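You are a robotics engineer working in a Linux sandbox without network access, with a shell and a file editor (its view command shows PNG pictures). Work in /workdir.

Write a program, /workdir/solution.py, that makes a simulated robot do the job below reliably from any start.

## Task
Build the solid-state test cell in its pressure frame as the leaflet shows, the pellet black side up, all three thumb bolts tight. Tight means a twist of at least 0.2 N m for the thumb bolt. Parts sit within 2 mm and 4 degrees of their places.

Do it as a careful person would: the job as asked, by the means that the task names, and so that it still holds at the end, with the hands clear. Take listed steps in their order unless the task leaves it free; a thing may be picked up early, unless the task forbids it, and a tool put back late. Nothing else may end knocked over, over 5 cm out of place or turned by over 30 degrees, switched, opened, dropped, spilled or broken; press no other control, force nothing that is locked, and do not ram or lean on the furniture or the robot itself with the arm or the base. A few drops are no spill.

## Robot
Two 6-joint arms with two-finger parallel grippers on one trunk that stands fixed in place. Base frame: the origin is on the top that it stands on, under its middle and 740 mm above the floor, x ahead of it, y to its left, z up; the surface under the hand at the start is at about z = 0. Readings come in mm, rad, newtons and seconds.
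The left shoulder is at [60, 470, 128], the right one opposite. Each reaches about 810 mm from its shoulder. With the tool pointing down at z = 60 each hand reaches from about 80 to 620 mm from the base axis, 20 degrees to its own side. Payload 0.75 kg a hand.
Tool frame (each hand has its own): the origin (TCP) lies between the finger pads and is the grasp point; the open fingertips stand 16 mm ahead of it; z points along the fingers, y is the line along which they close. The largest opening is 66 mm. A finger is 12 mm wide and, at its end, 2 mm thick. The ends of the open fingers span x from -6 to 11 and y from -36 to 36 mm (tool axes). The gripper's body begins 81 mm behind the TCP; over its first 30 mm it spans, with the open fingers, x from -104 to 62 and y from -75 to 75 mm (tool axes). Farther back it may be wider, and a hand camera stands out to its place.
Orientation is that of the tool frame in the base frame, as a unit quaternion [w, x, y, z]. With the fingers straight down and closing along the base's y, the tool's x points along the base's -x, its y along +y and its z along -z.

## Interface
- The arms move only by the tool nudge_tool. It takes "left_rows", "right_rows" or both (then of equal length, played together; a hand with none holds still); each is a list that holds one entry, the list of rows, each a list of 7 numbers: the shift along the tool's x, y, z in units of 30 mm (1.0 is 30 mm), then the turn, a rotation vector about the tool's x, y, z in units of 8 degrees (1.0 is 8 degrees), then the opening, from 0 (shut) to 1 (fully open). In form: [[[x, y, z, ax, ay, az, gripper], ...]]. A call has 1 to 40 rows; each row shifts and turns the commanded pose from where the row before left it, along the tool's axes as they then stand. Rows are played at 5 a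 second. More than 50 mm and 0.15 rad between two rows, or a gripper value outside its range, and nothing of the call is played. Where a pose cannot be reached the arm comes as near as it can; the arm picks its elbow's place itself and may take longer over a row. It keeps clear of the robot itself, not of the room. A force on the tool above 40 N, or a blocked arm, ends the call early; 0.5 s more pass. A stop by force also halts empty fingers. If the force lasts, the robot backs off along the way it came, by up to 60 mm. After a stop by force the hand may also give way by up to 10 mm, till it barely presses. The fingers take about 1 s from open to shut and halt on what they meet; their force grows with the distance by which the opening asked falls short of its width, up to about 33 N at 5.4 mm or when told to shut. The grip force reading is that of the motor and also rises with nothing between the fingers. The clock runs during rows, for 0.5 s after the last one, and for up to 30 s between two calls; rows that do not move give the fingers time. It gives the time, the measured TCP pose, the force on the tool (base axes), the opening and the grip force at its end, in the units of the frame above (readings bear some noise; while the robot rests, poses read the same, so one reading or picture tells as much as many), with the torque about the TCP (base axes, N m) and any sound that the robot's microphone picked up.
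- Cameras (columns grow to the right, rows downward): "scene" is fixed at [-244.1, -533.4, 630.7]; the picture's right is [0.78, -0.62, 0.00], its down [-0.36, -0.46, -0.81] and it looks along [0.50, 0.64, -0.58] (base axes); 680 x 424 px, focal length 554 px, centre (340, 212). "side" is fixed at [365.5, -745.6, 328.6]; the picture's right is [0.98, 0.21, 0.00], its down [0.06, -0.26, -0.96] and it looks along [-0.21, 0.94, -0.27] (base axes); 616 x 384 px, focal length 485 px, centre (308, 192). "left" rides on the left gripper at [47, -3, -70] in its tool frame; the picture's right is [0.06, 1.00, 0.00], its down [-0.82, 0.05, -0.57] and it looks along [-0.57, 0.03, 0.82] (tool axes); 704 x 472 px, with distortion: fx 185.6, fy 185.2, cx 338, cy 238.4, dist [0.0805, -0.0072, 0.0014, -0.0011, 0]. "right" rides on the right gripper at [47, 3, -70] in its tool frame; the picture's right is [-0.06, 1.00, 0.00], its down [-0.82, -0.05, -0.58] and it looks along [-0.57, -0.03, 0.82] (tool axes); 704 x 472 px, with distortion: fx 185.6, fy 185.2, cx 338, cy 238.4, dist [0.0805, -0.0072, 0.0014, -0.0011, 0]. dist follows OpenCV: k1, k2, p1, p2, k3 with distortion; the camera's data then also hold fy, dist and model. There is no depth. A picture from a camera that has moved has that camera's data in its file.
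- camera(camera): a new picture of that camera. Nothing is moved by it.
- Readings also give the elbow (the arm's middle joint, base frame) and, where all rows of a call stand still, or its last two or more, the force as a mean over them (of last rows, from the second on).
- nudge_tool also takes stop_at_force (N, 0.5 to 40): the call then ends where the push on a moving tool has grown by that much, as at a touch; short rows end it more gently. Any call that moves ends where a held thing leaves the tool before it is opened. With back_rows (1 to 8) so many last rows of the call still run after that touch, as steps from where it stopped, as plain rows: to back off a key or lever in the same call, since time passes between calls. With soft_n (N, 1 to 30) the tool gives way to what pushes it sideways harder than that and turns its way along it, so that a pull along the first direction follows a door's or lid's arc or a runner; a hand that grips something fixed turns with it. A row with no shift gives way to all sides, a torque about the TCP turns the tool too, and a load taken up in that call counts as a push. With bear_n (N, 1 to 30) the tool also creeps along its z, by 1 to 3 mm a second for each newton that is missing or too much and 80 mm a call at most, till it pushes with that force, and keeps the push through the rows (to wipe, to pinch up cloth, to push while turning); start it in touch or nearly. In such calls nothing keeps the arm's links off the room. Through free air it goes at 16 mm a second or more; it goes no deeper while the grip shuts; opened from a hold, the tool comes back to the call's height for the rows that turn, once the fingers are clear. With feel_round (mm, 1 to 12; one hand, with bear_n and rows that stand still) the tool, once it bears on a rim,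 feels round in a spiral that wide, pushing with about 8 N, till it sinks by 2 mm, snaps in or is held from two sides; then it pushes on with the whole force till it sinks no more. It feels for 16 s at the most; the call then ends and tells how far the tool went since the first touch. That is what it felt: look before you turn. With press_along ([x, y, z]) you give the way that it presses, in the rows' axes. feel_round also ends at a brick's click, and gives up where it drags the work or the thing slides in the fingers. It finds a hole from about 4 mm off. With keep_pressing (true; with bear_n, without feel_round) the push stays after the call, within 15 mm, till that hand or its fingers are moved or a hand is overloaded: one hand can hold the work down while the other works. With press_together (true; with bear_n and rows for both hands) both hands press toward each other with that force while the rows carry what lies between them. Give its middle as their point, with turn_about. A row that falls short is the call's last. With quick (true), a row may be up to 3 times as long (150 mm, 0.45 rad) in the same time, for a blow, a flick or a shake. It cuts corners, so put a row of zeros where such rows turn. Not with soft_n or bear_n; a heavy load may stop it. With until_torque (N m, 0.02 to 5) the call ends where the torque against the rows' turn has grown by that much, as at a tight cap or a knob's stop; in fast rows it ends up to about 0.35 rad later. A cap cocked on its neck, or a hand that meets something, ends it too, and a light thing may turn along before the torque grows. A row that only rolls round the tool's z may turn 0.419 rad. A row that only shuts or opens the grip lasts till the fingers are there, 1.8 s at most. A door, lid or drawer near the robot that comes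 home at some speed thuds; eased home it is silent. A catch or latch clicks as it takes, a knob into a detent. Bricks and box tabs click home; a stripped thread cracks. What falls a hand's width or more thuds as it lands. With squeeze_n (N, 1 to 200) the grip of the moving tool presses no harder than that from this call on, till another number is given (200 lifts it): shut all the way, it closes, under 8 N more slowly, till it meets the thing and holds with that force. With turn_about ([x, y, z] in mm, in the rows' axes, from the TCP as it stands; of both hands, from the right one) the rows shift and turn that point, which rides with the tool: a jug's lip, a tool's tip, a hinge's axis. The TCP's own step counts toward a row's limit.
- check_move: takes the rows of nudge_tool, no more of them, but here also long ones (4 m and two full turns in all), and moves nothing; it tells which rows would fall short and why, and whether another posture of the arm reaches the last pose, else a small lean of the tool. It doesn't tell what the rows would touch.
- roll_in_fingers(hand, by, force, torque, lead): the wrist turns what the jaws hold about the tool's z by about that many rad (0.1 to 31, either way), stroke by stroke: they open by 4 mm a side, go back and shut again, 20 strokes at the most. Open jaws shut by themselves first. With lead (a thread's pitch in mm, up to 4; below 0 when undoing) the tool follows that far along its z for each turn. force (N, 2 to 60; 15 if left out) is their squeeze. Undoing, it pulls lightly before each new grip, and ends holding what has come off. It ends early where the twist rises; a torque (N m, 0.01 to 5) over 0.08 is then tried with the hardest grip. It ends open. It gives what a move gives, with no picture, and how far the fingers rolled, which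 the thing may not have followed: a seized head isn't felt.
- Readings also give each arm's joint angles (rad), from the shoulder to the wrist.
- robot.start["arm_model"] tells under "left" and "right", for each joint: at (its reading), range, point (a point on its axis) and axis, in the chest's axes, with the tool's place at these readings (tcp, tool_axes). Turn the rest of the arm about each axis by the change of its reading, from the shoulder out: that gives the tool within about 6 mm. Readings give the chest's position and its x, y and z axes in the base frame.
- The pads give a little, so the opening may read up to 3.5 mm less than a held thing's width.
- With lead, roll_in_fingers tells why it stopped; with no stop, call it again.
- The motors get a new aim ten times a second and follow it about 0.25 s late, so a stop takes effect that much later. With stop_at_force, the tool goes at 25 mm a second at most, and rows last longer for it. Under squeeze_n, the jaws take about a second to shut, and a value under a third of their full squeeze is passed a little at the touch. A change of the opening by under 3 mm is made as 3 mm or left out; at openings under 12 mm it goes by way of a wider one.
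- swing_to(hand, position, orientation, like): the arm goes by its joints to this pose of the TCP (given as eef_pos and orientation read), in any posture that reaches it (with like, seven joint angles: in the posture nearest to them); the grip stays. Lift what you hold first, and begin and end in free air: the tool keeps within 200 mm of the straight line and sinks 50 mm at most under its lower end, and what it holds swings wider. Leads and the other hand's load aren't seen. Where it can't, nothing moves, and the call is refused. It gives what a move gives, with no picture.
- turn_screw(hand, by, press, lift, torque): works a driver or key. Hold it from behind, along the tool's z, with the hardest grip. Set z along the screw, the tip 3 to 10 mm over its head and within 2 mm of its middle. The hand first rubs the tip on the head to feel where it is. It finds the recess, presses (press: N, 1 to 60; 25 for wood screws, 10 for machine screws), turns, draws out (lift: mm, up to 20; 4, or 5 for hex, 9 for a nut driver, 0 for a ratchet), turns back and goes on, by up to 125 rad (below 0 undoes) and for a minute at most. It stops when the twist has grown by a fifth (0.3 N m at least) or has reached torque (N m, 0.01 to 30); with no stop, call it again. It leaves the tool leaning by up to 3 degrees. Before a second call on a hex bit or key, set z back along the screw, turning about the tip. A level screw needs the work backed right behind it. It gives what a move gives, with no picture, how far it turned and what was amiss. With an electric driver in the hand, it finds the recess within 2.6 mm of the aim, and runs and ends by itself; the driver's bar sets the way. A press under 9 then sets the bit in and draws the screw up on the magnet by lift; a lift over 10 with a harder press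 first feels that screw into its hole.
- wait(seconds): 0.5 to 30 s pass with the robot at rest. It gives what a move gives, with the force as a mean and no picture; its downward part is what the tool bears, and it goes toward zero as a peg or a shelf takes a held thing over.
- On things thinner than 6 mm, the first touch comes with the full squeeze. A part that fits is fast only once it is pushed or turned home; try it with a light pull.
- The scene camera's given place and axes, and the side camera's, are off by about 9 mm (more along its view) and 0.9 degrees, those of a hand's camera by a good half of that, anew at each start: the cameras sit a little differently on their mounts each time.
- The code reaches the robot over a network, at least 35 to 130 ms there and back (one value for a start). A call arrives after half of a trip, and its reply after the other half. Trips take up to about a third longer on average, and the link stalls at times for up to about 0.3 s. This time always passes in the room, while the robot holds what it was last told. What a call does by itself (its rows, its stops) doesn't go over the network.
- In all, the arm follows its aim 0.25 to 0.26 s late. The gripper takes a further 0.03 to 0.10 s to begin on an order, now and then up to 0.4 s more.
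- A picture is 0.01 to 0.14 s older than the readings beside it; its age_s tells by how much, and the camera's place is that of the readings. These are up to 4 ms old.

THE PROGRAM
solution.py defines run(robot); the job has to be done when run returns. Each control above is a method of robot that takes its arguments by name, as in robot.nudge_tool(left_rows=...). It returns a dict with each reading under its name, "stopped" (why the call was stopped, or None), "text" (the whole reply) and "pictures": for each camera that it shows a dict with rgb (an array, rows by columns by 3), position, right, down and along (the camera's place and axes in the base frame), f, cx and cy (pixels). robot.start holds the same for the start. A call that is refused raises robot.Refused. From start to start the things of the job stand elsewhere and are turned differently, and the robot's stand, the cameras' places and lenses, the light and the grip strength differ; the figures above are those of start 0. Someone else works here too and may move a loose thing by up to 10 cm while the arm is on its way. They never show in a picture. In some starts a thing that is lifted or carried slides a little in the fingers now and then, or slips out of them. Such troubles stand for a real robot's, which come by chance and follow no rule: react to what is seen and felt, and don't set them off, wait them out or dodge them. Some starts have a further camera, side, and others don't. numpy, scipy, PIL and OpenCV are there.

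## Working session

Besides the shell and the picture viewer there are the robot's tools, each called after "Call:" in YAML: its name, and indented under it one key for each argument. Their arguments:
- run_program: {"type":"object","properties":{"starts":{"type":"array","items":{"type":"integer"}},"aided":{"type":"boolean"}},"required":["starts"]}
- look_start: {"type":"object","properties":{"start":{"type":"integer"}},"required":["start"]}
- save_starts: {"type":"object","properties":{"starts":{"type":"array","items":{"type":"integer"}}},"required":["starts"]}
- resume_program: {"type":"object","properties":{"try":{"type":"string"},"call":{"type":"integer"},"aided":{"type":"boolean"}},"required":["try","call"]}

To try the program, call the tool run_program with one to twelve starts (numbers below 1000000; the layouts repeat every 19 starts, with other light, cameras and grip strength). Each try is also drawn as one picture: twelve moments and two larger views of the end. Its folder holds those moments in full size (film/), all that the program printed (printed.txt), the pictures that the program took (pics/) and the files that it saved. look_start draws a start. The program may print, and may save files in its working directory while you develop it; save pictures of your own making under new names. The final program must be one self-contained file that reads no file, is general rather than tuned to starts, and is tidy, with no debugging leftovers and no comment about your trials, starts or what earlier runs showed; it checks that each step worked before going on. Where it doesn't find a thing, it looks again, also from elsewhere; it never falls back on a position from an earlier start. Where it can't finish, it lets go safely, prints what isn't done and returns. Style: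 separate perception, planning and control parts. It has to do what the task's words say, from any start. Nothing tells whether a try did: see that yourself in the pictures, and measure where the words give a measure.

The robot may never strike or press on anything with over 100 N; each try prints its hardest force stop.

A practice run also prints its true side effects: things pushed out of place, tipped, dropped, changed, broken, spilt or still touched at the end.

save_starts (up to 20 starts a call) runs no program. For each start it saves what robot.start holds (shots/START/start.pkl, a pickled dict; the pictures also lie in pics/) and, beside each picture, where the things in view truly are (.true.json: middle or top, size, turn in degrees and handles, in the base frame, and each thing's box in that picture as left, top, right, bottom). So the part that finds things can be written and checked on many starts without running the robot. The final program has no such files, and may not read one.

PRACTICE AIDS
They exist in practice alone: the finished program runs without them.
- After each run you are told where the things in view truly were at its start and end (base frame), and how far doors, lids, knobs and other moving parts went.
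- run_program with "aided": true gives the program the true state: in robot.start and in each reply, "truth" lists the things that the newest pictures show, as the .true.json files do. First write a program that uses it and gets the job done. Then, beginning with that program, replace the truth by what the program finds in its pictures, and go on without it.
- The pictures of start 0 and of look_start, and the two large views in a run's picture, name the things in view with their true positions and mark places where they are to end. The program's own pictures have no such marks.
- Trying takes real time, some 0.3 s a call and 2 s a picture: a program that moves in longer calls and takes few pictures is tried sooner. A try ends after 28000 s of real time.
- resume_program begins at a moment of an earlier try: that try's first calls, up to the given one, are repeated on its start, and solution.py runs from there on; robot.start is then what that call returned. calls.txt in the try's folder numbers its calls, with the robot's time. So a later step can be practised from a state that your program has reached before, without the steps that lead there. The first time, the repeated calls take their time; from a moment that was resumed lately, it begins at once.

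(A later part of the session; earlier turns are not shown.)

```bash
cd /workdir; cat src/70_planning.py src/75_transfers.py
```

```text
# =====================================================================
# Planning: clearances, grips and routes
# =====================================================================

PINCH = np.array([2.8, 0.0, 12.0])          # the point of the tool that lies on a held part's axis
OPEN = 66.0


class Hull:
    def __init__(self, corners):
        self.corners = np.array(corners, float)
        self.planes = np.unique(ConvexHull(self.corners).equations.round(3), axis=0)

    def distance(self, points):
        return float((points @ self.planes[:, :3].T + self.planes[:, 3]).max(axis=1).min(initial=200.0))


def box(xs, ys, zs):
    return Hull([(x, y, z) for x in xs for y in ys for z in zs])


FINGER = Hull(np.vstack([FINGER_HULL, [[-27.0, 10.0, -48.0], [27.0, 10.0, -48.0]]]))
HAND = [box((-28, 28), (-75, 75), (-100, -72)), box((-32, 32), (-45, 45), (-230, -100)),
        box((-104, 0), (-25, 25), (-150, -81)),
        Hull([(x, y, z) for x, z in ((28, -76), (55, -64), (64, -78), (62, -86), (28, -100)) for y in (-16, 16)])]
HAND_CORNERS = np.vstack([hull.corners for hull in HAND])


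def finger_clearance(tool, opening, cloud):
    local = tool.local(cloud)
    local[:, 1] = np.abs(local[:, 1]) - opening / 2
    return FINGER.distance(local[(np.abs(local) < 110).all(axis=1)])


def arm_clearance(kinematics, tool, cloud):
    """Of the gripper's body and the forearm, from the cloud and from the table."""
    elbow, wrist, _, _ = kinematics.chain(kinematics.inverse(tool))
    share = np.clip((cloud - wrist) @ (elbow - wrist) / kinematics.fore ** 2, 0, 1)
    forearm = np.linalg.norm(cloud - wrist - share[:, None] * (elbow - wrist), axis=1).min() - 45.0
    local = tool.local(cloud)
    local = local[(np.abs(local - [-35, 0, -150]) < [130, 135, 140]).all(axis=1)]
    return min([forearm, tool.apply(HAND_CORNERS)[:, 2].min()] + [hull.distance(local) for hull in HAND])


class Hold:
    """A part in the fingers, with its pose in the tool's frame."""

    def __init__(self, thing, kind, pose, support, taken_at):
        self.thing, self.kind, self.pose = thing, kind, pose
        self.support, self.taken_at = support, taken_at

    def clearance(self, tool, cloud):
        part, shape = tool @ self.pose, self.kind.shape
        local = part.local(cloud)
        beside = np.hypot(local[:, 0], local[:, 1]) - shape.radius
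        return min(lowest(shape, part), np.maximum(beside, np.maximum(-local[:, 2], local[:, 2] - shape.height)).min())


def lowest(shape, pose):
    return (shape.surface @ pose.R[2]).min() + pose.p[2]


def yaw_and_lean(tool):
    return tool.yaw, np.arctan2(tool.R[:, 2] @ heading(tool.yaw), -tool.R[2, 2])


def pinching(point, yaw, lean):
    """The tool's pose with its pinch at a point."""
    axes = tool_axes(yaw, lean)
    return Pose(point - axes @ PINCH, axes)


def gripping(kind, place, yaw, lean):
    """The tool's pose when it holds a part at a place; yaw and lean count as if the part stood upright.

    A hand that leans far takes a standing part higher up, to keep its camera off the table, and with the very tips."""
    tips, short = kind.tips, 0.0
    if not place.fallen:
        tips = np.clip(56.0 * np.sin(lean) - 94.0 * np.cos(lean) + 6.0, tips, max(tips, kind.shape.height - 3.5))
        short = np.clip(0.8 * (lean / DEG - 60.0), 0.0, 3.0 + 0.12 * kind.width)
    pinch = UP * (tips + 4.0 * abs(np.cos(lean)) + 4.5 * abs(np.sin(lean))) - short * heading(yaw)
    return Pose(place.p, place.R @ rot_z(-place.yaw)) @ pinching(pinch, yaw, lean)


def spread(kind):
    """The opening with which the fingers go round a part."""
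    return min(kind.width + 16.0, OPEN)


def straight(a, b, step=6.0):
    """Poses along the straight way from a to b, without a itself."""
    change = a.change_to(b)
    count = int(max(np.linalg.norm(change[:3]), 200 * np.linalg.norm(change[3:])) / step) + 1
    return [a.varied(change * (i + 1) / count) for i in range(count)]


class Planner:
    """Plans for one arm. A stance is the wrist's bearing, reach and height, and the tool's twist and lean."""

    def __init__(self, calibration, world):
        self.calibration, self.kinematics, self.world = calibration, calibration.kinematics, world

    def reaches(self, tool, margin=0.0):
        return self.kinematics.allows(self.calibration.angles_for(tool), margin)

    def bearing(self, point):
        return np.arctan2(*(point - self.kinematics.shoulder)[1::-1])

    def stance(self, tool):
        wrist = tool.p - self.kinematics.hand * tool.R[:, 2]
        yaw, lean = yaw_and_lean(tool)
        bearing = self.bearing(wrist)
        return np.array([bearing, apart(wrist, self.kinematics.shoulder), wrist[2], wrap(yaw - bearing), lean])

    def tool_at(self, stance):
        bearing, reach, height, twist, lean = stance
        axes = tool_axes(bearing + twist, lean)
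        wrist = at_height(self.kinematics.shoulder + reach * heading(bearing), height)
        return Pose(wrist + self.kinematics.hand * axes[:, 2], axes)

    def clearance(self, tool, opening, cloud, hold=None):
        least = min(finger_clearance(tool, opening, cloud), arm_clearance(self.kinematics, tool, cloud), tool.p[2] - 16)
        return least if hold is None else min(least, hold.clearance(tool, cloud))

    def raised(self, tool, height):
        """The stance with the TCP at least at this height, drawn in as far as the arm's length demands."""
        stance = self.stance(tool.shifted(UP * max(0.0, height - tool.p[2])))
        rise = stance[2] - self.kinematics.shoulder[2]
        stance[1] = min(stance[1], np.sqrt(max(596.0 ** 2 - rise ** 2, 200.0 ** 2)))
        return stance

    def leg(self, a, b):
        count = int(np.abs((b - a) * [550, 1, 1, 130, 220]).max() / 12) + 1
        return [self.tool_at(a + (b - a) * (i + 1) / count) for i in range(count)]

    def route(self, start, goal, opening, hold=None):
        """Legs (lists of tool poses) from start to goal that keep clear of everything, or None."""
        cloud = self.world.cloud([] if hold is None else [hold.thing])
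        ends = [(tool, min(self.clearance(tool, opening, cloud, hold), 18.0) - 1.0) for tool in (start, goal)]

        def clear(tool):
            needed = min([18.0] + [own + 0.15 * max(0.0, apart(tool.p, end.p) - 15) for end, own in ends])
            return self.reaches(tool, -0.02) and self.clearance(tool, opening, cloud, hold) >= needed

        first, last = self.stance(start), self.stance(goal)
        for ways in chain(self.detours(start, goal), self.side_steps(first, last, clear)):
            stances = [first] + ways + [last]
            legs = [self.leg(a, b) for a, b in zip(stances, stances[1:]) if np.abs(a - b).max() > 1e-3]
            if all(clear(tool) for leg in legs for tool in leg):
                return legs
        return None

    def detours(self, start, goal):
        yield []
        low = max(start.p[2], goal.p[2])
        heights = [low] + [height for height in range(60, 340, 30) if height > low + 10]
        for height in heights:
            yield [self.raised(start, height), self.raised(goal, height)]
        for height in heights[len(heights) // 2:]:
            a, b = self.raised(start, height), self.raised(goal, height)
            for reach in (330.0, 230.0):
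                yield [a, np.r_[a[0], reach, height + 200, a[3], 0.0], np.r_[b[0], reach, height + 200, b[3], 0.0], b]

    def side_steps(self, first, last, clear):
        """Ways that leave one stance and enter the other from the side, for where the arm can't rise over things."""
        steps = [np.array([turn, -inward, rise, 0.0, 0.0])
                 for turn, inward, rise in product((0.0, 0.2, -0.2, 0.45, -0.45), (0.0, 70.0, 160.0), (0.0, 50.0, 110.0, 190.0))]
        outs, ins = ([end + step for step in steps if all(map(clear, self.leg(end, end + step)))] for end in (first, last))

        def length(ways):
            return np.linalg.norm(np.diff([first, *ways, last], axis=0) * [450, 1, 0.5, 0, 0], axis=1).sum()

        for ways in sorted(product(outs, ins), key=length)[:400]:
            if all(map(clear, self.leg(*ways)[::3])):
                yield list(ways)

    def yaws(self, step):
        """All round; they include the one that reaches farthest past the end of the shoulder's turn."""
        return np.sign(self.kinematics.shoulder[1]) * (np.pi / 2 - TURN_INWARD) + np.arange(0, 360, step) * DEG

    def grips(self, kind, place, lean, rise, cloud, yaws=None):
        """Ways (cost, yaw) to hold a part at a place and to come there from rise mm above, the best first."""
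        found, floor = [], lowest(kind.shape, place)
        near = cloud[np.linalg.norm(cloud[:, :2] - place.p[:2], axis=1) < 450]
        if yaws is None:
            yaws = place.yaw + np.array([0.0, np.pi]) if abs(place.R[2, 2]) < 0.9 else self.yaws(5 if lean > 42 * DEG else 15)
        for yaw in yaws:
            tool = gripping(kind, place, yaw, lean)
            above = tool.shifted(UP * rise)
            if tool.apply(HAND_CORNERS)[:, 2].min() < 5.0 or not (self.reaches(tool, 0.012) and self.reaches(above, 0.012)):
                continue
            fingers = finger_clearance(tool, spread(kind), near[np.abs(near[:, 2] - floor) > 0.6])
            rest = min(arm_clearance(self.kinematics, pose, near) for pose in (tool, above))
            if fingers > 2.0 and rest > 5.0:
                cost = (3.0 * abs(yaw_and_lean(tool)[1]) + 0.15 * abs(wrap(tool.yaw - self.bearing(place.p)))
                        + 0.1 * max(0.0, 10 - fingers) + 0.04 * max(0.0, 30 - rest)
                        + self.strain(above) + 1.5 * self.blind(tool, near))
                found.append((cost, yaw))
        return sorted(found)

    def blind(self, tool, cloud):
        """Something stands between the camera and the fingertips."""
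        sight, local = self.calibration.mount.p - PINCH, tool.local(cloud) - PINCH
        share = np.clip(local @ sight / (sight @ sight), 0.2, 1.0)
        return np.linalg.norm(local - share[:, None] * sight, axis=1).min() < 8.0

    def strain(self, tool):
        """Grows near the ends of the arm's reach and turn."""
        a = self.calibration.angles_for(tool)
        to_limit = min(a[0] - self.kinematics.low[0], self.kinematics.high[0] - a[0])
        return 5.0 * max(0.0, 0.75 - a[2]) + 8.0 * max(0.0, 0.04 - to_limit)

    def viewpoints(self, point, distance, count, opening, hold=None):
        """Tool poses, well apart, from which the camera has a point in its free view."""
        cloud, found = self.world.cloud([] if hold is None else [hold.thing]), []
        sight = self.calibration.mount.p + distance * np.array([-0.12, 0.0, 1.0])
        for lean in np.array([0, 20, 35, 50]) * DEG:
            for twist in np.array([0, 75, -75, 35, -35, 110, -110, 150, -150]) * DEG:
                axes = tool_axes(self.bearing(point) + twist, lean)
                tool = Pose(point - axes @ sight, axes)
                if (len(found) < count and all(abs(wrap(twist - other)) > 60 * DEG for other, _ in found)
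                        and self.reaches(tool, 0.03) and self.clearance(tool, opening, cloud, hold) > 25):
                    found.append((twist, tool))
        return [tool for _, tool in sorted(found, key=lambda view: view[0])]

    def base_views(self):
        """Tool poses round the base, in postures that differ enough to tell the joints' errors apart."""
        base, cloud, views = self.world.base.p, self.world.cloud(), []
        for twist, lean, height in ((70, 0, 130), (120, 15, 90), (40, -20, 110), (-20, 30, 70), (-40, 0, 100),
                                    (-70, 0, 60), (-120, 15, 150)):
            yaw, lean = self.bearing(base) + twist * DEG, lean * DEG
            stance = self.stance(pinching(base + UP * height + heading(yaw) * (20 - height * np.tan(lean)), yaw, lean))
            stance[0] = np.clip(stance[0], self.kinematics.low[0] + 0.06, self.kinematics.high[0] - 0.06)
            low = self.tool_at(stance)
            tools = (self.tool_at(self.raised(low, low.p[2] + up) * [1, 0.98, 1, 1, 1]) for up in range(0, 150, 20))
            views += list(islice((t for t in tools if self.reaches(t, 0.03) and self.clearance(t, OPEN, cloud) > 30), 1))
        return views

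    def overview(self, round_):
        """Tool poses high over this arm's half of the table; each round has other ones."""
        side, shift = np.sign(self.kinematics.shoulder[1]), np.array([-30.0, 30.0, 10.0, 25.0, 0.0]) * [0, 1, -0.7][round_]
        views = np.array([(280, 130, 235, -10, 35), (300, 170, 220, 0, 0), (190, 160, 220, -10, 0),
                          (110, 190, 220, -135, 20), (140, 270, 220, -170, 0), (110, 330, 220, -185, 28),
                          (210, 420, 220, 10, 0), (340, 420, 220, 0, 12), (340, 290, 240, 0, 30)]) + shift
        tools = [Pose([x, side * y, z], tool_axes(side * yaw * DEG, lean * DEG)) for x, y, z, yaw, lean in views]
        return [tool for tool in tools if self.reaches(tool, 0.02)]

    @property
    def parking(self):
        return self.tool_at(np.array([0.2 * np.sign(self.kinematics.shoulder[1]), 230.0, 470.0, 0.0, 0.0]))


@dataclass
class Grip:
    """How an arm takes a thing: as this kind of part, with this yaw and lean."""

    arm: object
    thing: Thing
    kind: Kind
    yaw: float
    lean: float

    def reaches_on(self, goal):
        """The arm can carry the thing from above where it rests to this pose of the tool."""
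        tool = gripping(self.kind, self.thing.pose, self.yaw, self.lean)
        hold = Hold(self.thing, self.kind, tool.inverse() @ self.thing.pose, 1.0, tool)
        return self.arm.planner.route(tool.shifted(UP * lift_off(self.kind)), goal, self.kind.width, hold) is not None


@dataclass
class Transfer:
    """A part is taken with a grip and set down at a place with another yaw, at the same lean."""

    cost: float
    grip: Grip
    yaw: float
    place: Pose

    def tool(self, place):
        return gripping(self.grip.kind, place, self.yaw, self.grip.lean)


LEANS = np.array([0, 4, -4, 8, -8, 12, -12, 16, -16, 20, -20, 25, -28, 30, -32, 35, -36, 40, 45, 48, 50, 54, 58,
                  61, 63, 65, 66, 67, 68, 69, 70]) * DEG
ACROSS = np.outer([90, 75, 105, 60, 122, 126, 143, 147, 180], [1, -1]).ravel() * DEG      # for parts that have fallen over
HOVER = 18.0


def leans_within(least, most):
    return LEANS[(LEANS > (least - 0.5) * DEG) & (LEANS < (most + 0.5) * DEG)]


def fitting_leans(kind):
    """The leans with which the fingers can put a part into the frame, and the camera can watch that."""
    return leans_within(*{PELLET: (-12, 12), RING: (-16, 16), SLEEVE: (-20, 50), BOLT: (-8, 50)}.get(kind.shape, (-20, 25)))


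def lift_off(kind):
    """How far the hand rises to get its fingers off a part, or the part out of its holder."""
    return max(kind.shape.height - kind.tips + 14.0, 35.0)


def carrying(tool, hold, place):
    """The pose nearest to the tool's own with which the held part lies at a place."""
    part = tool @ hold.pose
    axes = turn_between(part.R[:, 2], place.R[:, 2]) @ tool.R
    if hold.kind is Kinds.plate and place.p[2] > BASE_TOP:
        axes = rot_z(wrap(place.yaw - part.yaw, 120 * DEG)) @ axes
    return Pose(place.p - axes @ hold.pose.p, axes)


def surroundings(world, thing, point):
    """The cloud of all but a thing and the stack of fitted parts at a point."""
    return world.cloud([thing] + [other for other in world.things if other.fitted and apart(other.pose.p, point) < 5])


def can_take(arms, world, thing, leans):
    kind, cloud = thing.kind, surroundings(world, thing, thing.pose.p)
    return any(arm.planner.grips(kind, thing.pose, lean, lift_off(kind), cloud) for lean in leans for arm in arms)


def plan_transfer(arms, world, thing, place, leans):
    """The best way to carry a part to a place in the frame or on the table, or None."""
    kind, best, in_frame = thing.kind, None, place.p[2] > 1.0 and not place.fallen
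    at, over = (place.shifted(UP * (height - kind.seat) * in_frame) for height in (kind.release, kind.entry))
    rise = max(over.p[2] - place.p[2] + HOVER, kind.shape.height - kind.tips + 10.0)
    around_part, around_place = surroundings(world, thing, thing.pose.p), surroundings(world, thing, place.p)
    for lean in leans:
        if best is not None and best.cost < 6.0 * abs(lean) and not thing.pose.fallen:
            break
        for arm in arms:
            takes = sorted((cost + thing.distrust(arm, yaw, lean), yaw) for cost, yaw in
                           arm.planner.grips(kind, thing.pose, lean, lift_off(kind), around_part))
            for take_cost, take_yaw in takes if kind is Kinds.plate else takes[:2]:
                grip, yaws = Grip(arm, thing, kind, take_yaw, lean), None
                if kind is Kinds.plate and in_frame:
                    yaws = take_yaw + place.yaw - thing.pose.yaw + np.array([0, 120, 240]) * DEG
                for put_cost, put_yaw in arm.planner.grips(kind, at, lean, rise, around_place, yaws)[:1]:
                    transfer = Transfer(take_cost + put_cost, grip, put_yaw, place)
                    if (best is None or transfer.cost < best.cost) and grip.reaches_on(transfer.tool(over.shifted(UP * HOVER))):
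                        best = transfer
    return best


@contextmanager
def supposing(thing, pose):
    before, thing.pose = thing.pose, pose
    try:
        yield
    finally:
        thing.pose = before


def stopovers(world, thing, rests, goal):
    """Poses on the bare table; those with a short detour and much room come first."""
    taken, found = KDTree(np.vstack([world.cloud([thing]), world.clutter])[:, :2]), []
    for x, y, rest in product(range(80, 425, 25), range(-400, 401, 25), rests):
        pose = rest.shifted([x, y, 0.0])
        room = taken.query(pose.apply(thing.kind.shape.surface)[:, :2])[0].min()
        if room > 15.0 and apart(pose.p, thing.pose.p) > 30.0:
            found.append((apart(pose.p, thing.pose.p) + 0.3 * apart(pose.p, goal) + 8.0 * max(0.0, 40.0 - room), pose))
    return [pose for _, pose in sorted(found, key=lambda option: option[0])]


def leads_on(arms, world, thing, stopover, place):
    """From a stopover the part can go on to its place, or at least be stood up."""
    kind = thing.kind
    with supposing(thing, stopover):
        if stopover.fallen and kind is not Kinds.bolt:
            return plan_transfer(arms, world, thing, settled(stopover, 0.0), leans_within(-36, 58)) is not None
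        return plan_transfer(arms, world, thing, place, fitting_leans(kind) if stopover.fallen else leans_within(-12, 12)) is not None


def plan_fetch(arms, world, thing, place):
    """A way to put a part down on the table so that it is easier to take: standing, or else lying another way; or None."""
    shape, pose, choices = thing.kind.shape, thing.pose, []
    if shape is not BOLT:
        choices.append(([Pose(CENTRE, rot_z(pose.yaw))], leans_within(-36, 58) if pose.fallen else leans_within(-20, 70)))
    if pose.fallen:
        rests = sorted(shape.rests, key=lambda rest: abs(rest.tilt - min(pose.tilt, 90 * DEG)))[:1]
        choices.append(([Pose(CENTRE, rot_z(yaw * DEG)) @ rest for rest in rests for yaw in range(0, 360, 45)], ACROSS))
    for rests, leans in choices:
        for stopover in stopovers(world, thing, rests, place.p)[:300] if can_take(arms, world, thing, leans) else ():
            fetch = leads_on(arms, world, thing, stopover, place) and plan_transfer(arms, world, thing, stopover, leans)
            if fetch:
                return fetch
    return None


def plan_next(arms, world, things, place):
    """The next transfer for one of these like parts: to the place, or else to a stopover; or None."""
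    def direct(leans):
        plans = [plan_transfer(arms, world, thing, place, leans) for thing in things]
        return min(filter(None, plans), key=lambda plan: plan.cost, default=None)

    fetches = (plan_fetch(arms, world, thing, place) for thing in things)
    return direct(fitting_leans(things[0].kind)) or next(filter(None, fetches), None) or direct(leans_within(-36, 58))


@dataclass
class Raking:
    """A sleeve is held aslant and set behind a part that no hand can take, to draw it nearer."""

    grip: Grip
    part: Thing
    start: np.ndarray
    slant: float
    yaw: float
    pull: float

    LEAN = 80 * DEG
    HOLDS = ((40, 30), (60, 35), (72, 40), (78, 45), (82, 52), (84, 60))       # the fingertips' place on the sleeve; its slant
    SLACK = 5.0         # between the sleeve and the part, before the pull

    @property
    def catch(self):
        """The round shape that the sleeve pulls at, and the height of the sleeve's lowest point."""
        shape = self.part.kind.shape
        return (shape.knob, PLATE_TOP + 5.5) if shape is PLATE else (shape, 5.5)

    def sleeve(self, point):
        """The sleeve's pose behind the part, when that stands at a point. It steepens as it pulls, which lifts the hand."""
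        (shape, level), slant = self.catch, self.slant - 0.2 * DEG * max(0.0, (self.start - point) @ heading(self.yaw))
        behind = max(outer + (top - level) * np.tan(slant) for _, outer, _, top in shape.tubes) + self.SLACK
        axes = rot_z(self.yaw) @ rot_y(-slant)
        return Pose(at_height(point, level) + behind * heading(self.yaw) + SLEEVE.radius * axes[:, 0], axes)

    def tools(self):
        """The tool above the part, and then along the pull."""
        points = [self.start - pulled * heading(self.yaw) for pulled in np.linspace(0.0, self.pull + self.SLACK, 5)]
        tools = [gripping(self.grip.kind, self.sleeve(point), self.yaw, self.grip.lean) for point in points]
        return [tools[0].shifted(UP * (self.catch[0].height - self.catch[1] + 12.0))] + tools


def draws_clear(arms, world, part, way):
    """Nothing stands in the way of a part that slides along, and it can be taken where it ends."""
    cloud = world.cloud([part])
    low = cloud[cloud[:, 2] < part.kind.shape.height + 5.0]
    if any(part.kind.shape.distance(part.pose.shifted(way * share).local(low)[:, :2]).min() < 8.0 for share in (0.5, 1.0)):
        return False
    with supposing(part, part.pose.shifted(0.8 * way)):
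        return can_take(arms, world, part, leans_within(40, 61))


def plan_raking(arms, world, part):
    """The way to draw a part into reach with the steepest sleeve and the shortest hold on it, or None."""
    sleeves = [sleeve for sleeve in world.unfitted(Kinds.sleeve) if not sleeve.pose.fallen]
    for (tips, slant), arm, sleeve in product(Raking.HOLDS, arms, sleeves):
        kind, lean = replace(Kinds.sleeve, tips=tips, squeeze=200.0), Raking.LEAN - slant * DEG
        cloud, takes = world.cloud([part, sleeve]), arm.planner.grips(kind, sleeve.pose, lean, lift_off(kind), world.cloud([sleeve]))
        for (_, take_yaw), pull, yaw in product(takes[:1], (30.0, 45.0, 60.0, 75.0, 90.0), arm.planner.yaws(7.5)):
            raking = Raking(Grip(arm, sleeve, kind, take_yaw, lean), part, part.pose.p, slant * DEG, yaw, pull)
            if (all(arm.planner.reaches(tool, 0.012) and arm_clearance(arm.kinematics, tool, cloud) > 7 for tool in raking.tools())
                    and draws_clear(arms, world, part, -pull * heading(yaw)) and raking.grip.reaches_on(raking.tools()[0])):
                return raking
    return None


HUB = np.array([0.0, 0.0, 12.0])            # the point of the tool that lies on a turned bolt's axis
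BOLT_TIGHT = 9.5                            # height of a tight bolt's tip


@dataclass
class Strokes:
    """An arm turns a bolt's head from the first yaw down to the last, again and again."""

    arm: object
    bolt: Thing
    lean: float
    first: float
    last: float

    def tool(self, yaw):
        axes = tool_axes(yaw, self.lean)
        height = BOLT_TIGHT + Kinds.bolt.tips + 4.0 * np.cos(self.lean) + 4.5 * np.sin(self.lean)
        return Pose(at_height(self.bolt.pose.p, height) - axes @ HUB, axes)

    def arc(self, start, end):
        return [self.tool(yaw) for yaw in np.linspace(start, end, int(abs(end - start) / 0.125) + 2)[1:]]


def plan_strokes(arms, world, bolt):
    """The widest strokes, with the least lean, that an arm has room for; or None."""
    cloud, twists = world.cloud([bolt]), np.arange(-160, 161, 10) * DEG
    for lean in np.array([0, 8, 15, 20, 25, 30, 35]) * DEG:
        found = []
        for arm in arms:
            planner, probe = arm.planner, Strokes(arm, bolt, lean, 0.0, 0.0)
            yaws = planner.bearing(bolt.pose.p) + twists
            room = [planner.reaches(tool, 0.02) and planner.reaches(tool.shifted(UP * 25), 0.02)
                    and arm_clearance(arm.kinematics, tool, cloud) > 12 and finger_clearance(tool, 38.0, cloud) > 1.5
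                    for tool in map(probe.tool, yaws)]
            for count in range(10, 20 if lean == 0 else 15):
                for i in range(len(yaws) - count + 1):
                    if all(room[i:i + count]):
                        middle = yaws[i:i + count].mean()
                        cost = 10 * planner.strain(probe.tool(middle)) + 0.3 * abs(middle - yaws.mean()) - count
                        found.append((cost, Strokes(arm, bolt, lean, yaws[i + count - 1], yaws[i])))
        if found:
            return min(found, key=lambda option: option[0])[1]
    return None
```

```bash
cd /workdir; cat src/80_control.py src/85_scout.py src/45_parts.py
```

```text
# =====================================================================
# Control: moving the soft arms
# =====================================================================

class Link:
    """The robot and its latest readings."""

    def __init__(self, robot):
        self.robot, self.readings = robot, robot.start

    def call(self, name, **arguments):
        try:
            reply = getattr(self.robot, name)(**arguments)
        except self.robot.Refused as refusal:
            raise Trouble("%s was refused: %s" % (name, refusal))
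        if "left_eef_pos" in reply:
            self.readings = reply
        return reply


class Arm:
    """Each joint rests anywhere within a friction band about its aim, so the aim is set off to make up for it."""

    SAG = np.array([0.0, -1.88, -1.8, -9.0, -7.0, 0.0]) * TICK          # per N m of the arm's weight
    BAND = np.array([2.8, 2.2, 4.4, 0.6, 0.2, 2.2]) * TICK
    LEARNING = np.array([0.4, 0.4, 0.4, 0.2, 0.2, 0.3])
    STUCK = np.array([1.5, 0.9, 1.3, 0.0, 0.0, 3.0]) * TICK               # a joint this near is left alone

    def __init__(self, link, side, world):
        self.link, self.side, start = link, side, link.readings
        self.kinematics = Kinematics(start["arm_model"][side], np.array(start["chest position"]))
        mount = self.kinematics.forward(self.angles).inverse() @ camera_pose(start["pictures"][side])
        self.calibration = Calibration(self.kinematics, mount)
        self.planner = Planner(self.calibration, world)
        world.add_arm(self.kinematics.shoulder)
        self.aimed, self.bias = self.angles, np.zeros(6)
        self.grip, self.hold, self.slipped = OPEN, None, False

    def reading(self, name):
        return self.link.readings[self.side + "_" + name]

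    @property
    def angles(self):
        """The joint readings, refined by the finer reading of the TCP."""
        a = np.array(self.reading("joint angles"))[JOINTS] * self.kinematics.signs
        tcp = self.kinematics.forward(a).p
        slopes = self.kinematics.jacobian(a, tcp)[:3]
        return a + slopes.T @ np.linalg.solve(slopes @ slopes.T + 400.0 ** 2 * np.eye(3), self.reading("eef_pos") - tcp)

    @property
    def tool(self):
        return self.calibration.tool(self.angles)

    @property
    def opening(self):
        return self.reading("opening")

    def look(self):
        data = self.link.call("camera", camera=self.side)["pictures"][self.side]
        picture = Picture(data, self.angles, self.tool, self.calibration.mount, self.opening)
        picture.mask_fingers()
        return picture

    def aim(self, goal, way):
        """The aim that brings the joints to goal when they come the given way (-1 to 1 each)."""
        weight = self.kinematics.weight_torque(goal)
        band = self.BAND + [0.0, 0.8 * TICK * abs(weight[1]), 0.0, 0.0, 0.0, 0.0]
        aim = goal + self.SAG * weight + band * way + self.bias
        aim[0] = np.clip(aim[0], self.kinematics.low[0], self.kinematics.high[0])
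        return aim

    def joints_for(self, tool):
        goal = self.calibration.angles_for(tool)
        if goal[2] < self.kinematics.low[2] - 0.04:
            raise Trouble("a pose is out of the %s arm's reach" % self.side)
        return goal

    def swing(self, aim):
        pose = self.kinematics.forward(aim)
        try:
            reply = self.link.call("swing_to", hand=self.side, position=pose.p.tolist(),
                                   orientation=np.roll(Rotation.from_matrix(pose.R).as_quat(), 1).tolist(),
                                   like=np.insert(aim * self.kinematics.signs, 2, 0.0).tolist())
        except Trouble:
            return self.play(np.linspace(self.aimed, aim, int(np.abs(aim - self.aimed).max() / 0.05) + 2)[1:])
        self.aimed = aim
        self.check(reply)

    def play(self, aims, **options):
        for first in range(0, len(aims), 40):
            rows, pose = [], self.kinematics.forward(self.aimed)
            for aim in aims[first:first + 40]:
                step = pose.inverse() @ self.kinematics.forward(aim)
                rows.append(np.r_[step.p / 30, rotation_vector(step.R) / (8 * DEG), self.grip / OPEN].tolist())
                pose, self.aimed = pose @ step, aim
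            self.check(self.link.call("nudge_tool", **{self.side + "_rows": [rows]}, **options))

    def check(self, reply):
        if reply["stopped"] or "out of reach" in reply["text"]:
            self.aimed = self.aim(self.angles, 0.0)
            self.slipped |= "left the tool" in (reply["stopped"] or "")
            raise Trouble("the %s arm was stopped: %s" % (self.side, reply["stopped"] or "out of reach"))

    def paced(self, path, speed):
        """Joint angles for each row along a path of joint angles, starting and ending gently."""
        poses = [self.kinematics.forward(a) for a in path]
        changes = np.array([a.change_to(b) for a, b in zip(poses, poses[1:])])
        lengths = np.max([np.linalg.norm(changes[:, :3], axis=1), 250 * np.linalg.norm(changes[:, 3:], axis=1),
                          250 * np.abs(np.diff(path, axis=0)).max(axis=1)], axis=0)
        marks = np.r_[0.0, np.cumsum(lengths + 1e-6)]
        steps = np.ones(1) * speed / 5 * 0.35
        while steps.sum() < marks[-1]:
            count = np.arange(len(steps) + 1)
            steps = speed / 5 * np.minimum(0.35 * (1 + np.minimum(count, count[::-1])), 1.0)
        places = np.cumsum(steps) / steps.sum() * marks[-1]
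        return np.array([np.interp(places, marks, joint) for joint in np.transpose(path)]).T

    def follow(self, legs, speed):
        """Along legs of tool poses, at speed mm a second."""
        goals = [self.angles]
        for leg in legs:
            goals += list(self.paced([goals[-1]] + [self.joints_for(tool) for tool in leg], speed))
        aims = [self.aim(goal, np.clip((goal - before) / TICK, -1, 1)) for before, goal in zip(goals, goals[1:])]
        self.play(aims)
        self.swing(aims[-1])

    def travel(self, goal):
        legs = self.planner.route(self.tool, goal, self.opening, self.hold)
        if legs is None:
            raise Trouble("no clear way for the %s arm" % self.side)
        if legs:
            self.follow(legs, 150.0 if self.hold is None else 120.0)

    def glide(self, goal, speed=50.0):
        self.follow([straight(self.tool, goal)], speed)

    def rise(self, height):
        """Straight up, as far as the arm reaches."""
        way = list(takewhile(lambda tool: self.planner.reaches(tool, -0.05), straight(self.tool, self.tool.shifted(UP * height), 3.0)))
        if way and height > 0.5:
            self.follow([way], 50.0)

    def relax(self):
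        """Stops pressing on whatever the hand touches."""
        self.swing(self.aim(self.angles, 0.0))

    def step(self, tool, point=PINCH, press=0.0, learn=True):
        """One short move that brings a point of the tool to where that pose has it, pressing down with press N.

        The wrist, which has little friction, makes up for the joints that are left alone."""
        goal, now = self.joints_for(tool), self.angles
        slopes = self.kinematics.jacobian(goal, tool.apply(point))[:3]
        way = np.sign(goal - now) * (np.abs(goal - now) > self.STUCK)
        left = (goal - now) * (way == 0)
        goal -= left
        wrist = slopes[:, 3:5]
        goal[3:5] += np.linalg.solve(wrist.T @ wrist + 40.0 ** 2 * np.eye(2), wrist.T @ (slopes @ left))
        torque = -1e-3 * press * slopes[2]
        if press:
            way[1:3] = np.sign(torque[1:3])
        self.swing(self.aim(goal, way) - self.SAG * torque)
        if learn:
            change = self.LEARNING * np.abs(way) * np.clip(goal - self.angles, -4 * TICK, 4 * TICK)
            self.bias = np.clip(self.bias + change, -6 * TICK, 6 * TICK)

    def miss(self, tool, point):
        return self.tool.apply(point) - tool.apply(point)

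    def settle(self, tool, tolerance, point=PINCH, tries=7, height_tolerance=1.3):
        """Corrects until the given point of the tool is where that pose has it."""
        for _ in range(tries):
            miss = self.miss(tool, point)
            if np.hypot(miss[0], miss[1]) < tolerance and abs(miss[2]) < height_tolerance:
                return
            if np.linalg.norm(miss) > 12.0 or self.reading("force")[2] > 12.0:
                raise Trouble("the %s hand is held back by something" % self.side)
            self.step(tool, point)

    def lower(self, tool, point, stride=1.3):
        """Down to a pose in short steps, or until something bears the hand. Returns the height that is left."""
        pressing, free = 0.0, [0.5]
        while True:
            height, force = self.miss(tool, point)[2], self.reading("force")[2]
            if height < 0.4 or pressing > 10.0 or (pressing >= 3.0 and force - np.median(free) > 3.5):
                return height
            drop = min(stride, height) if not pressing else 0.3
            self.step(tool.shifted(UP * (height - drop)), point, pressing, learn=False)
            sunk = height - self.miss(tool, point)[2]
            if sunk < 0.45:
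                pressing += 1.5
            else:
                pressing = max(0.0, pressing - 1.5 * sunk)
                free.append(self.reading("force")[2])

    def feel_floor(self, tool, point=PINCH):
        """Down till the hand is borne, as expected at this pose. Returns how much higher it was."""
        self.glide(tool.shifted(UP * 5.0))
        return self.lower(tool.shifted(-UP * 6.0), point) - 6.0

    def set_fingers(self, opening):
        self.grip = float(np.clip(opening, 0.0, OPEN))
        self.play([self.aimed] * 2, squeeze_n=200.0)

    def shut_fingers(self, squeeze, opening=0.0):
        """With so many N, or else just to an opening."""
        self.grip, self.slipped = opening, False
        self.play([self.aimed] * 6, squeeze_n=200.0 if opening else squeeze)

    @property
    def gripped(self):
        """The fingers stand as wide as the held part."""
        return self.hold is not None and not self.slipped and -4.0 < self.opening - self.hold.kind.width < 1.5

    def turn(self, way, torque):
        """Along tool poses about an upright axis. True if a twist of this many N m ended it."""
        goals = [self.joints_for(tool) for tool in way]
        aims = [self.aim(goal, np.clip((goal - before) / TICK, -1, 1)) for before, goal in zip([self.angles] + goals, goals)]
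        try:
            self.play(aims, until_torque=torque)
        except Trouble:
            if "torque" not in (self.link.readings["stopped"] or ""):
                raise
            return True
        if abs(wrap(self.tool.yaw - way[-1].yaw)) < 0.15:
            return False
        self.relax()
        return True


# =====================================================================
# Control: looking for things
# =====================================================================

SURE = 0.5          # a search has found its thing from this support on


def make_room(arms, working=None):
    """Parks every arm but the working one."""
    for arm in arms:
        if arm is not working and np.linalg.norm(arm.tool.p - arm.planner.parking.p) > 60:
            arm.travel(arm.planner.parking)


class Scout:
    """Moves the hand cameras about, and keeps the world and the arms' calibrations up to date."""

    def __init__(self, arms, world):
        self.arms, self.world, self.taken = arms, world, []

    def visit(self, arm, tools):
        make_room(self.arms, arm)
        if arm.hold is None and arm.grip < OPEN:
            arm.set_fingers(OPEN)
        pictures = []
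        for tool in tools:
            if arm.planner.route(arm.tool, tool, arm.opening, arm.hold) is not None:
                arm.travel(tool)
                pictures.append(arm.look())
        return pictures

    def survey(self):
        """Finds everything on the table, and the arms' errors."""
        for arm in self.arms:
            self.see_fingers(arm)
        for round_ in range(3):
            for arm in self.arms:
                self.taken += [(arm.calibration, picture) for picture in self.visit(arm, arm.planner.overview(round_))]
            self.take_stock()
            if len(self.world.things) == len(LEAFLET_STEPS) and LEAFLET in self.world.fixtures:
                break
        if self.world.base is None or RACK not in self.world.fixtures:
            raise Trouble("the frame's base or the rack can't be found")
        for arm in reversed(self.arms):
            self.taken += [(arm.calibration, picture) for picture in self.visit(arm, arm.planner.base_views())]
        self.calibrate(8.0, 3.0)
        for thing in self.world.things:
            fit = recognise(self.pictures, thing.kind.shape, thing.pose, self.world.solids([thing]))
            thing.pose = fit.pose if fit.support > SURE else thing.pose
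        self.world.clutter, self.taken = clutter(self.pictures, self.world.cloud()), []

    @property
    def pictures(self):
        return [picture for _, picture in self.taken]

    def see_fingers(self, arm):
        for opening in (40.0, OPEN):
            arm.set_fingers(opening)
            picture = arm.look()
            fit = find_fingertips(picture)
            if fit.support > 0.6:
                arm.calibration.note_fingers(picture, fit)
        calibrate([arm.calibration], Pose(CENTRE))

    def calibrate(self, *searches):
        """Sights the base anew in all pictures, ever more narrowly, and fits the arms' errors to that."""
        for reach in searches:
            for arm in self.arms:
                arm.calibration.base_sightings = []
            blockers = self.world.blockers(self.world.base.p, [BASE])
            for calibration, picture in self.taken:
                fit = fit_pose(picture, BASE, self.world.base, [0.6 * reach] * 3 + [0.015 + 0.0015 * reach] * 3, reach, blockers)
                if fit.support > 0.7 and fit.support * fit.points > 60:
                    calibration.note_base(picture, fit)
            self.solve()

    def solve(self):
        self.world.move_base(calibrate([arm.calibration for arm in self.arms], self.world.base))
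        for calibration, picture in self.taken:
            picture.tool, picture.mount = calibration.tool(picture.angles), calibration.mount
            picture.mask_fingers()

    def take_stock(self):
        world, pictures = self.world, self.pictures
        if world.base is None:
            for picture, fit in spot_base(pictures):
                self.taken[pictures.index(picture)][0].note_base(picture, fit)
                world.move_base(fit.pose)
            if world.base is None:
                return
            self.solve()
        self.calibrate(35.0, 15.0, 5.0)
        world.move_base(orient(pictures, world.base, 90 * DEG, [(SOCKET, place) for place in BOLT_PLACES]))
        for holder, contents in CONTENTS.items():
            fit = Fit(None) if holder in world.fixtures else search(pictures, holder, TABLE, world.solids())
            if fit.support > SURE:
                pose = orient(pictures, fit.pose, 180 * DEG, [(kind.shape, place) for kind, place in contents])
                world.fixtures[holder] = pose
                world.things += [Thing(kind, pose @ Pose(place), holder) for kind, place in contents]
        fit = search_leaflet(pictures, world.solids([LEAFLET]))
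        if fit.support > SURE:
            world.fixtures[LEAFLET] = fit.pose
        for kind in LOOSE:
            if not any(thing.kind is kind for thing in world.things):
                fit = search(pictures, kind.shape, TABLE, world.solids())
                if fit.support > SURE:
                    world.things.append(Thing(kind, fit.pose))

    def look_round(self, point, distance, count):
        """Pictures of the place round a point, by the arm that has the better views."""
        arms = [arm for arm in self.arms if arm.hold is not None] or self.arms
        views = [(arm, arm.planner.viewpoints(point, distance, count, OPEN, arm.hold)) for arm in arms]
        arm, tools = max(views, key=lambda view: len(view[1]) - apart(view[0].tool.p, point) / 1000)
        return self.visit(arm, tools)

    def search_rounds(self, point):
        """Ever more pictures and wider regions round a point."""
        pictures = self.look_round(at_height(point, 20.0), 230.0, 3)
        yield pictures, around(point, 150.0)
        for round_ in range(2):
            for arm in self.arms:
                pictures = pictures + self.visit(arm, arm.planner.overview(round_))
            yield pictures, TABLE

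    def find_base(self):
        world = self.world
        for pictures, region in self.search_rounds(world.base.p):
            fit = search(pictures, BASE, region, world.solids([BASE] + [thing for thing in world.things if thing.fitted]))
            if fit.support > SURE:
                world.move_base(Pose(fit.pose.p, rot_z(world.base.yaw + wrap(fit.pose.yaw - world.base.yaw, 90 * DEG))))
                return
        raise Trouble("the base can't be found again")

    def find(self, thing, near):
        """Looks for a part that was moved or has fallen, first near a point."""
        for pictures, region in self.search_rounds(near):
            if thing.holder is not None:
                self.follow_holder(pictures, thing.holder, region)
            if self.locate(pictures, thing, region):
                return
        raise Trouble("the %s can't be found" % thing.kind.name)

    def follow_holder(self, pictures, holder, region):
        world, before = self.world, self.world.fixtures[holder]
        fit = search(pictures, holder, region, world.solids([holder] + [t for t in world.things if t.holder is holder]))
        if fit.support > SURE and apart(fit.pose.p, before.p) > 5.0:
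            world.move_holder(holder, Pose(fit.pose.p, rot_z(before.yaw + wrap(fit.pose.yaw - before.yaw, 180 * DEG))))

    def locate(self, pictures, thing, region):
        """Where the part was before, else standing elsewhere, else fallen over; each has to show clearly better."""
        shape, solids = thing.kind.shape, self.world.solids([thing])
        floors = {0.0} | {float(round(pose.p[2] + other.height)) for other, pose in solids
                          if isinstance(other, Slab) or apart(pose.p, self.world.base.p) < 5}
        best = before = recognise(pictures, shape, thing.pose, solids)
        for method in (search,) if thing.kind.thin else (search, search_fallen):
            if best.support < 0.85:
                fit = best_of(method(pictures, shape, region, solids, floor) for floor in floors)
                best = fit if fit.support > best.support + 0.1 * (best.support > SURE) else best
        if best.support > SURE:
            thing.pose, thing.holder = best.pose, thing.holder if best is before else None
        return best.support > SURE


# =====================================================================
# The parts and what is known about them
# =====================================================================

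@dataclass(frozen=True)
class Kind:
    """What is known of a part beforehand. Heights are those of its underside, in mm."""

    name: str
    shape: object
    entry: float        # where it first meets the cell
    release: float      # as deep as the fingers can take it
    seat: float         # where it ends
    tips: float         # the fingertips hold it this far above its underside
    width: float        # and it is this wide there
    squeeze: float      # N
    mates: tuple = ()   # the shapes of the parts that centre it, if that is not the base
    play: float = 0.8   # it still finds its way in from this far off
    shut: float = 0.0   # a soft part is held by closing the fingers just this far

    @property
    def thin(self):
        return self.shape.height < 10.0


class Kinds:
    cup = Kind("white cup", CUP, 21.0, 17.0, 17.0, 6.0, 40.0, 15.0)
    steel_piston = Kind("steel piston", STEEL_PISTON, 31.0, 27.0, 27.0, 20.0, 13.0, 20.0, (CUP,))
    lower_ring = Kind("lower seal ring", RING, 65.0, 39.0, 39.0, 0.3, 22.0, 3.0, (STEEL_PISTON,), shut=21.3)
    body = Kind("cell body", BODY, 65.0, 43.0, 43.0, 18.0, 30.0, 15.0, (STEEL_PISTON,))
    jacket = Kind("steel jacket", JACKET, 81.0, 49.0, 49.0, 8.0, 40.0, 20.0, (BODY,))
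    pellet = Kind("pellet", PELLET, 78.6, 76.2, 65.0, 2.4, 13.0, 6.0, (BODY, JACKET))
    upper_ring = Kind("upper seal ring", RING, 81.0, 79.6, 78.2, 1.4, 22.0, 3.0, (BODY, JACKET), shut=21.3)
    brass_piston = Kind("brass piston", BRASS_PISTON, 82.5, 71.0, 71.0, 14.0, 32.0, 20.0, (BODY, JACKET))
    cap = Kind("black cap", CAP, 95.0, 91.0, 91.0, 4.0, 40.0, 15.0, (BRASS_PISTON,))
    sleeve = Kind("spacer sleeve", SLEEVE, 21.0, 15.5, 15.5, 72.0, 14.0, 20.0)
    plate = Kind("pressure plate", PLATE, 106.5, 101.0, 101.0, 17.0, 18.0, 30.0)
    bolt = Kind("thumb bolt", BOLT, 115.0, 14.3, 14.3, 110.5, 26.0, 20.0, (PLATE,), 2.5)


CENTRE = np.zeros(3)
LOOSE = [Kinds.plate, Kinds.cup, Kinds.cap, Kinds.body, Kinds.brass_piston, Kinds.jacket, Kinds.steel_piston]
CONTENTS = {RACK: [(Kinds.sleeve, (x, -25.0, 8.0)) for x in (-52.0, 0.0, 52.0)]
                  + [(Kinds.bolt, (x, 23.0, 3.5)) for x in (-52.0, 0.0, 52.0)],
            TRAY: [(Kinds.pellet, (-21.5, 0.0, 22.0)), (Kinds.upper_ring, (22.5, 0.0, 22.0)),
                   (Kinds.lower_ring, (68.5, 0.0, 22.0))]}
LEAFLET_STEPS = ([(kind, CENTRE) for kind in (Kinds.cup, Kinds.steel_piston, Kinds.lower_ring, Kinds.body, Kinds.jacket,
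                                              Kinds.pellet, Kinds.upper_ring, Kinds.brass_piston, Kinds.cap)]
                 + [(Kinds.sleeve, place) for place in BOLT_PLACES] + [(Kinds.plate, CENTRE)]
                 + [(Kinds.bolt, place) for place in BOLT_PLACES])


class Trouble(Exception):
    """A step went wrong."""


class Missing(Trouble):
    """A part, or the base, is not where it was expected."""

    def __init__(self, what):
        super().__init__("the %s is not where it was" % ("base" if what is BASE else what.kind.name))
        self.what = what


class Thing:
    """One part, where it was last seen. Once it is fitted, its pose is kept relative to the base."""

    def __init__(self, kind, pose, holder=None):
        self.kind, self.pose, self.holder = kind, pose, holder
        self.bound_for, self.fitted = None, None
        self.grips_tried = []

    def distrust(self, arm, yaw, lean):
        """Grows with each grip like this one that has not brought the part away."""
        return 0.25 * sum(other is arm and abs(wrap(yaw - its_yaw)) < 0.4 and abs(lean - its_lean) < 0.1
                          for other, its_yaw, its_lean in self.grips_tried)


class World:
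    """All that is known to stand on the table."""

    def __init__(self):
        self.base, self.things, self.fixtures, self.clutter = None, [], {}, np.zeros((0, 3))
        self.robot = [(MAST_FOOT, Pose(CENTRE))]
        self.keep_out = [circle(38.0, z, (-0.25 * z, 0.0), 10.0)[0] for z in range(55, 500, 15)] + [circle(51.0, 40.0)[0]]

    def add_arm(self, shoulder):
        self.robot.append((ARM_FOOT, Pose(at_height(shoulder, 0.0))))
        self.keep_out += [circle(98.0, z, shoulder, 10.0)[0] for z in range(40, 121, 16)]

    def move_base(self, pose):
        self.base = settled(pose, 0.0)
        for thing in self.things:
            if thing.fitted is not None:
                thing.pose = self.base @ thing.fitted

    def move_holder(self, shape, pose):
        for thing in self.things:
            if thing.holder is shape:
                thing.pose = pose @ self.fixtures[shape].inverse() @ thing.pose
        self.fixtures[shape] = pose

    def fitted(self, *shapes):
        return [thing for shape in shapes for thing in self.things if thing.fitted is not None and thing.kind.shape is shape]

    def unfitted(self, kind):
        return [thing for thing in self.things if thing.kind is kind and thing.fitted is None]

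    def solids(self, without=()):
        """Shape and pose of everything."""
        known = list(self.fixtures.items()) + ([] if self.base is None else [(BASE, self.base)])
        return (self.robot + [(shape, pose) for shape, pose in known if shape not in without]
                + [(thing.kind.shape, thing.pose) for thing in self.things if thing not in without])

    def blockers(self, point, without=()):
        return [(shape, pose) for shape, pose in self.solids(without) if apart(pose.p, point) < shape.radius + 130]

    def cloud(self, without=()):
        return np.vstack(self.keep_out + [pose.apply(shape.surface) for shape, pose in self.solids(without)])
```

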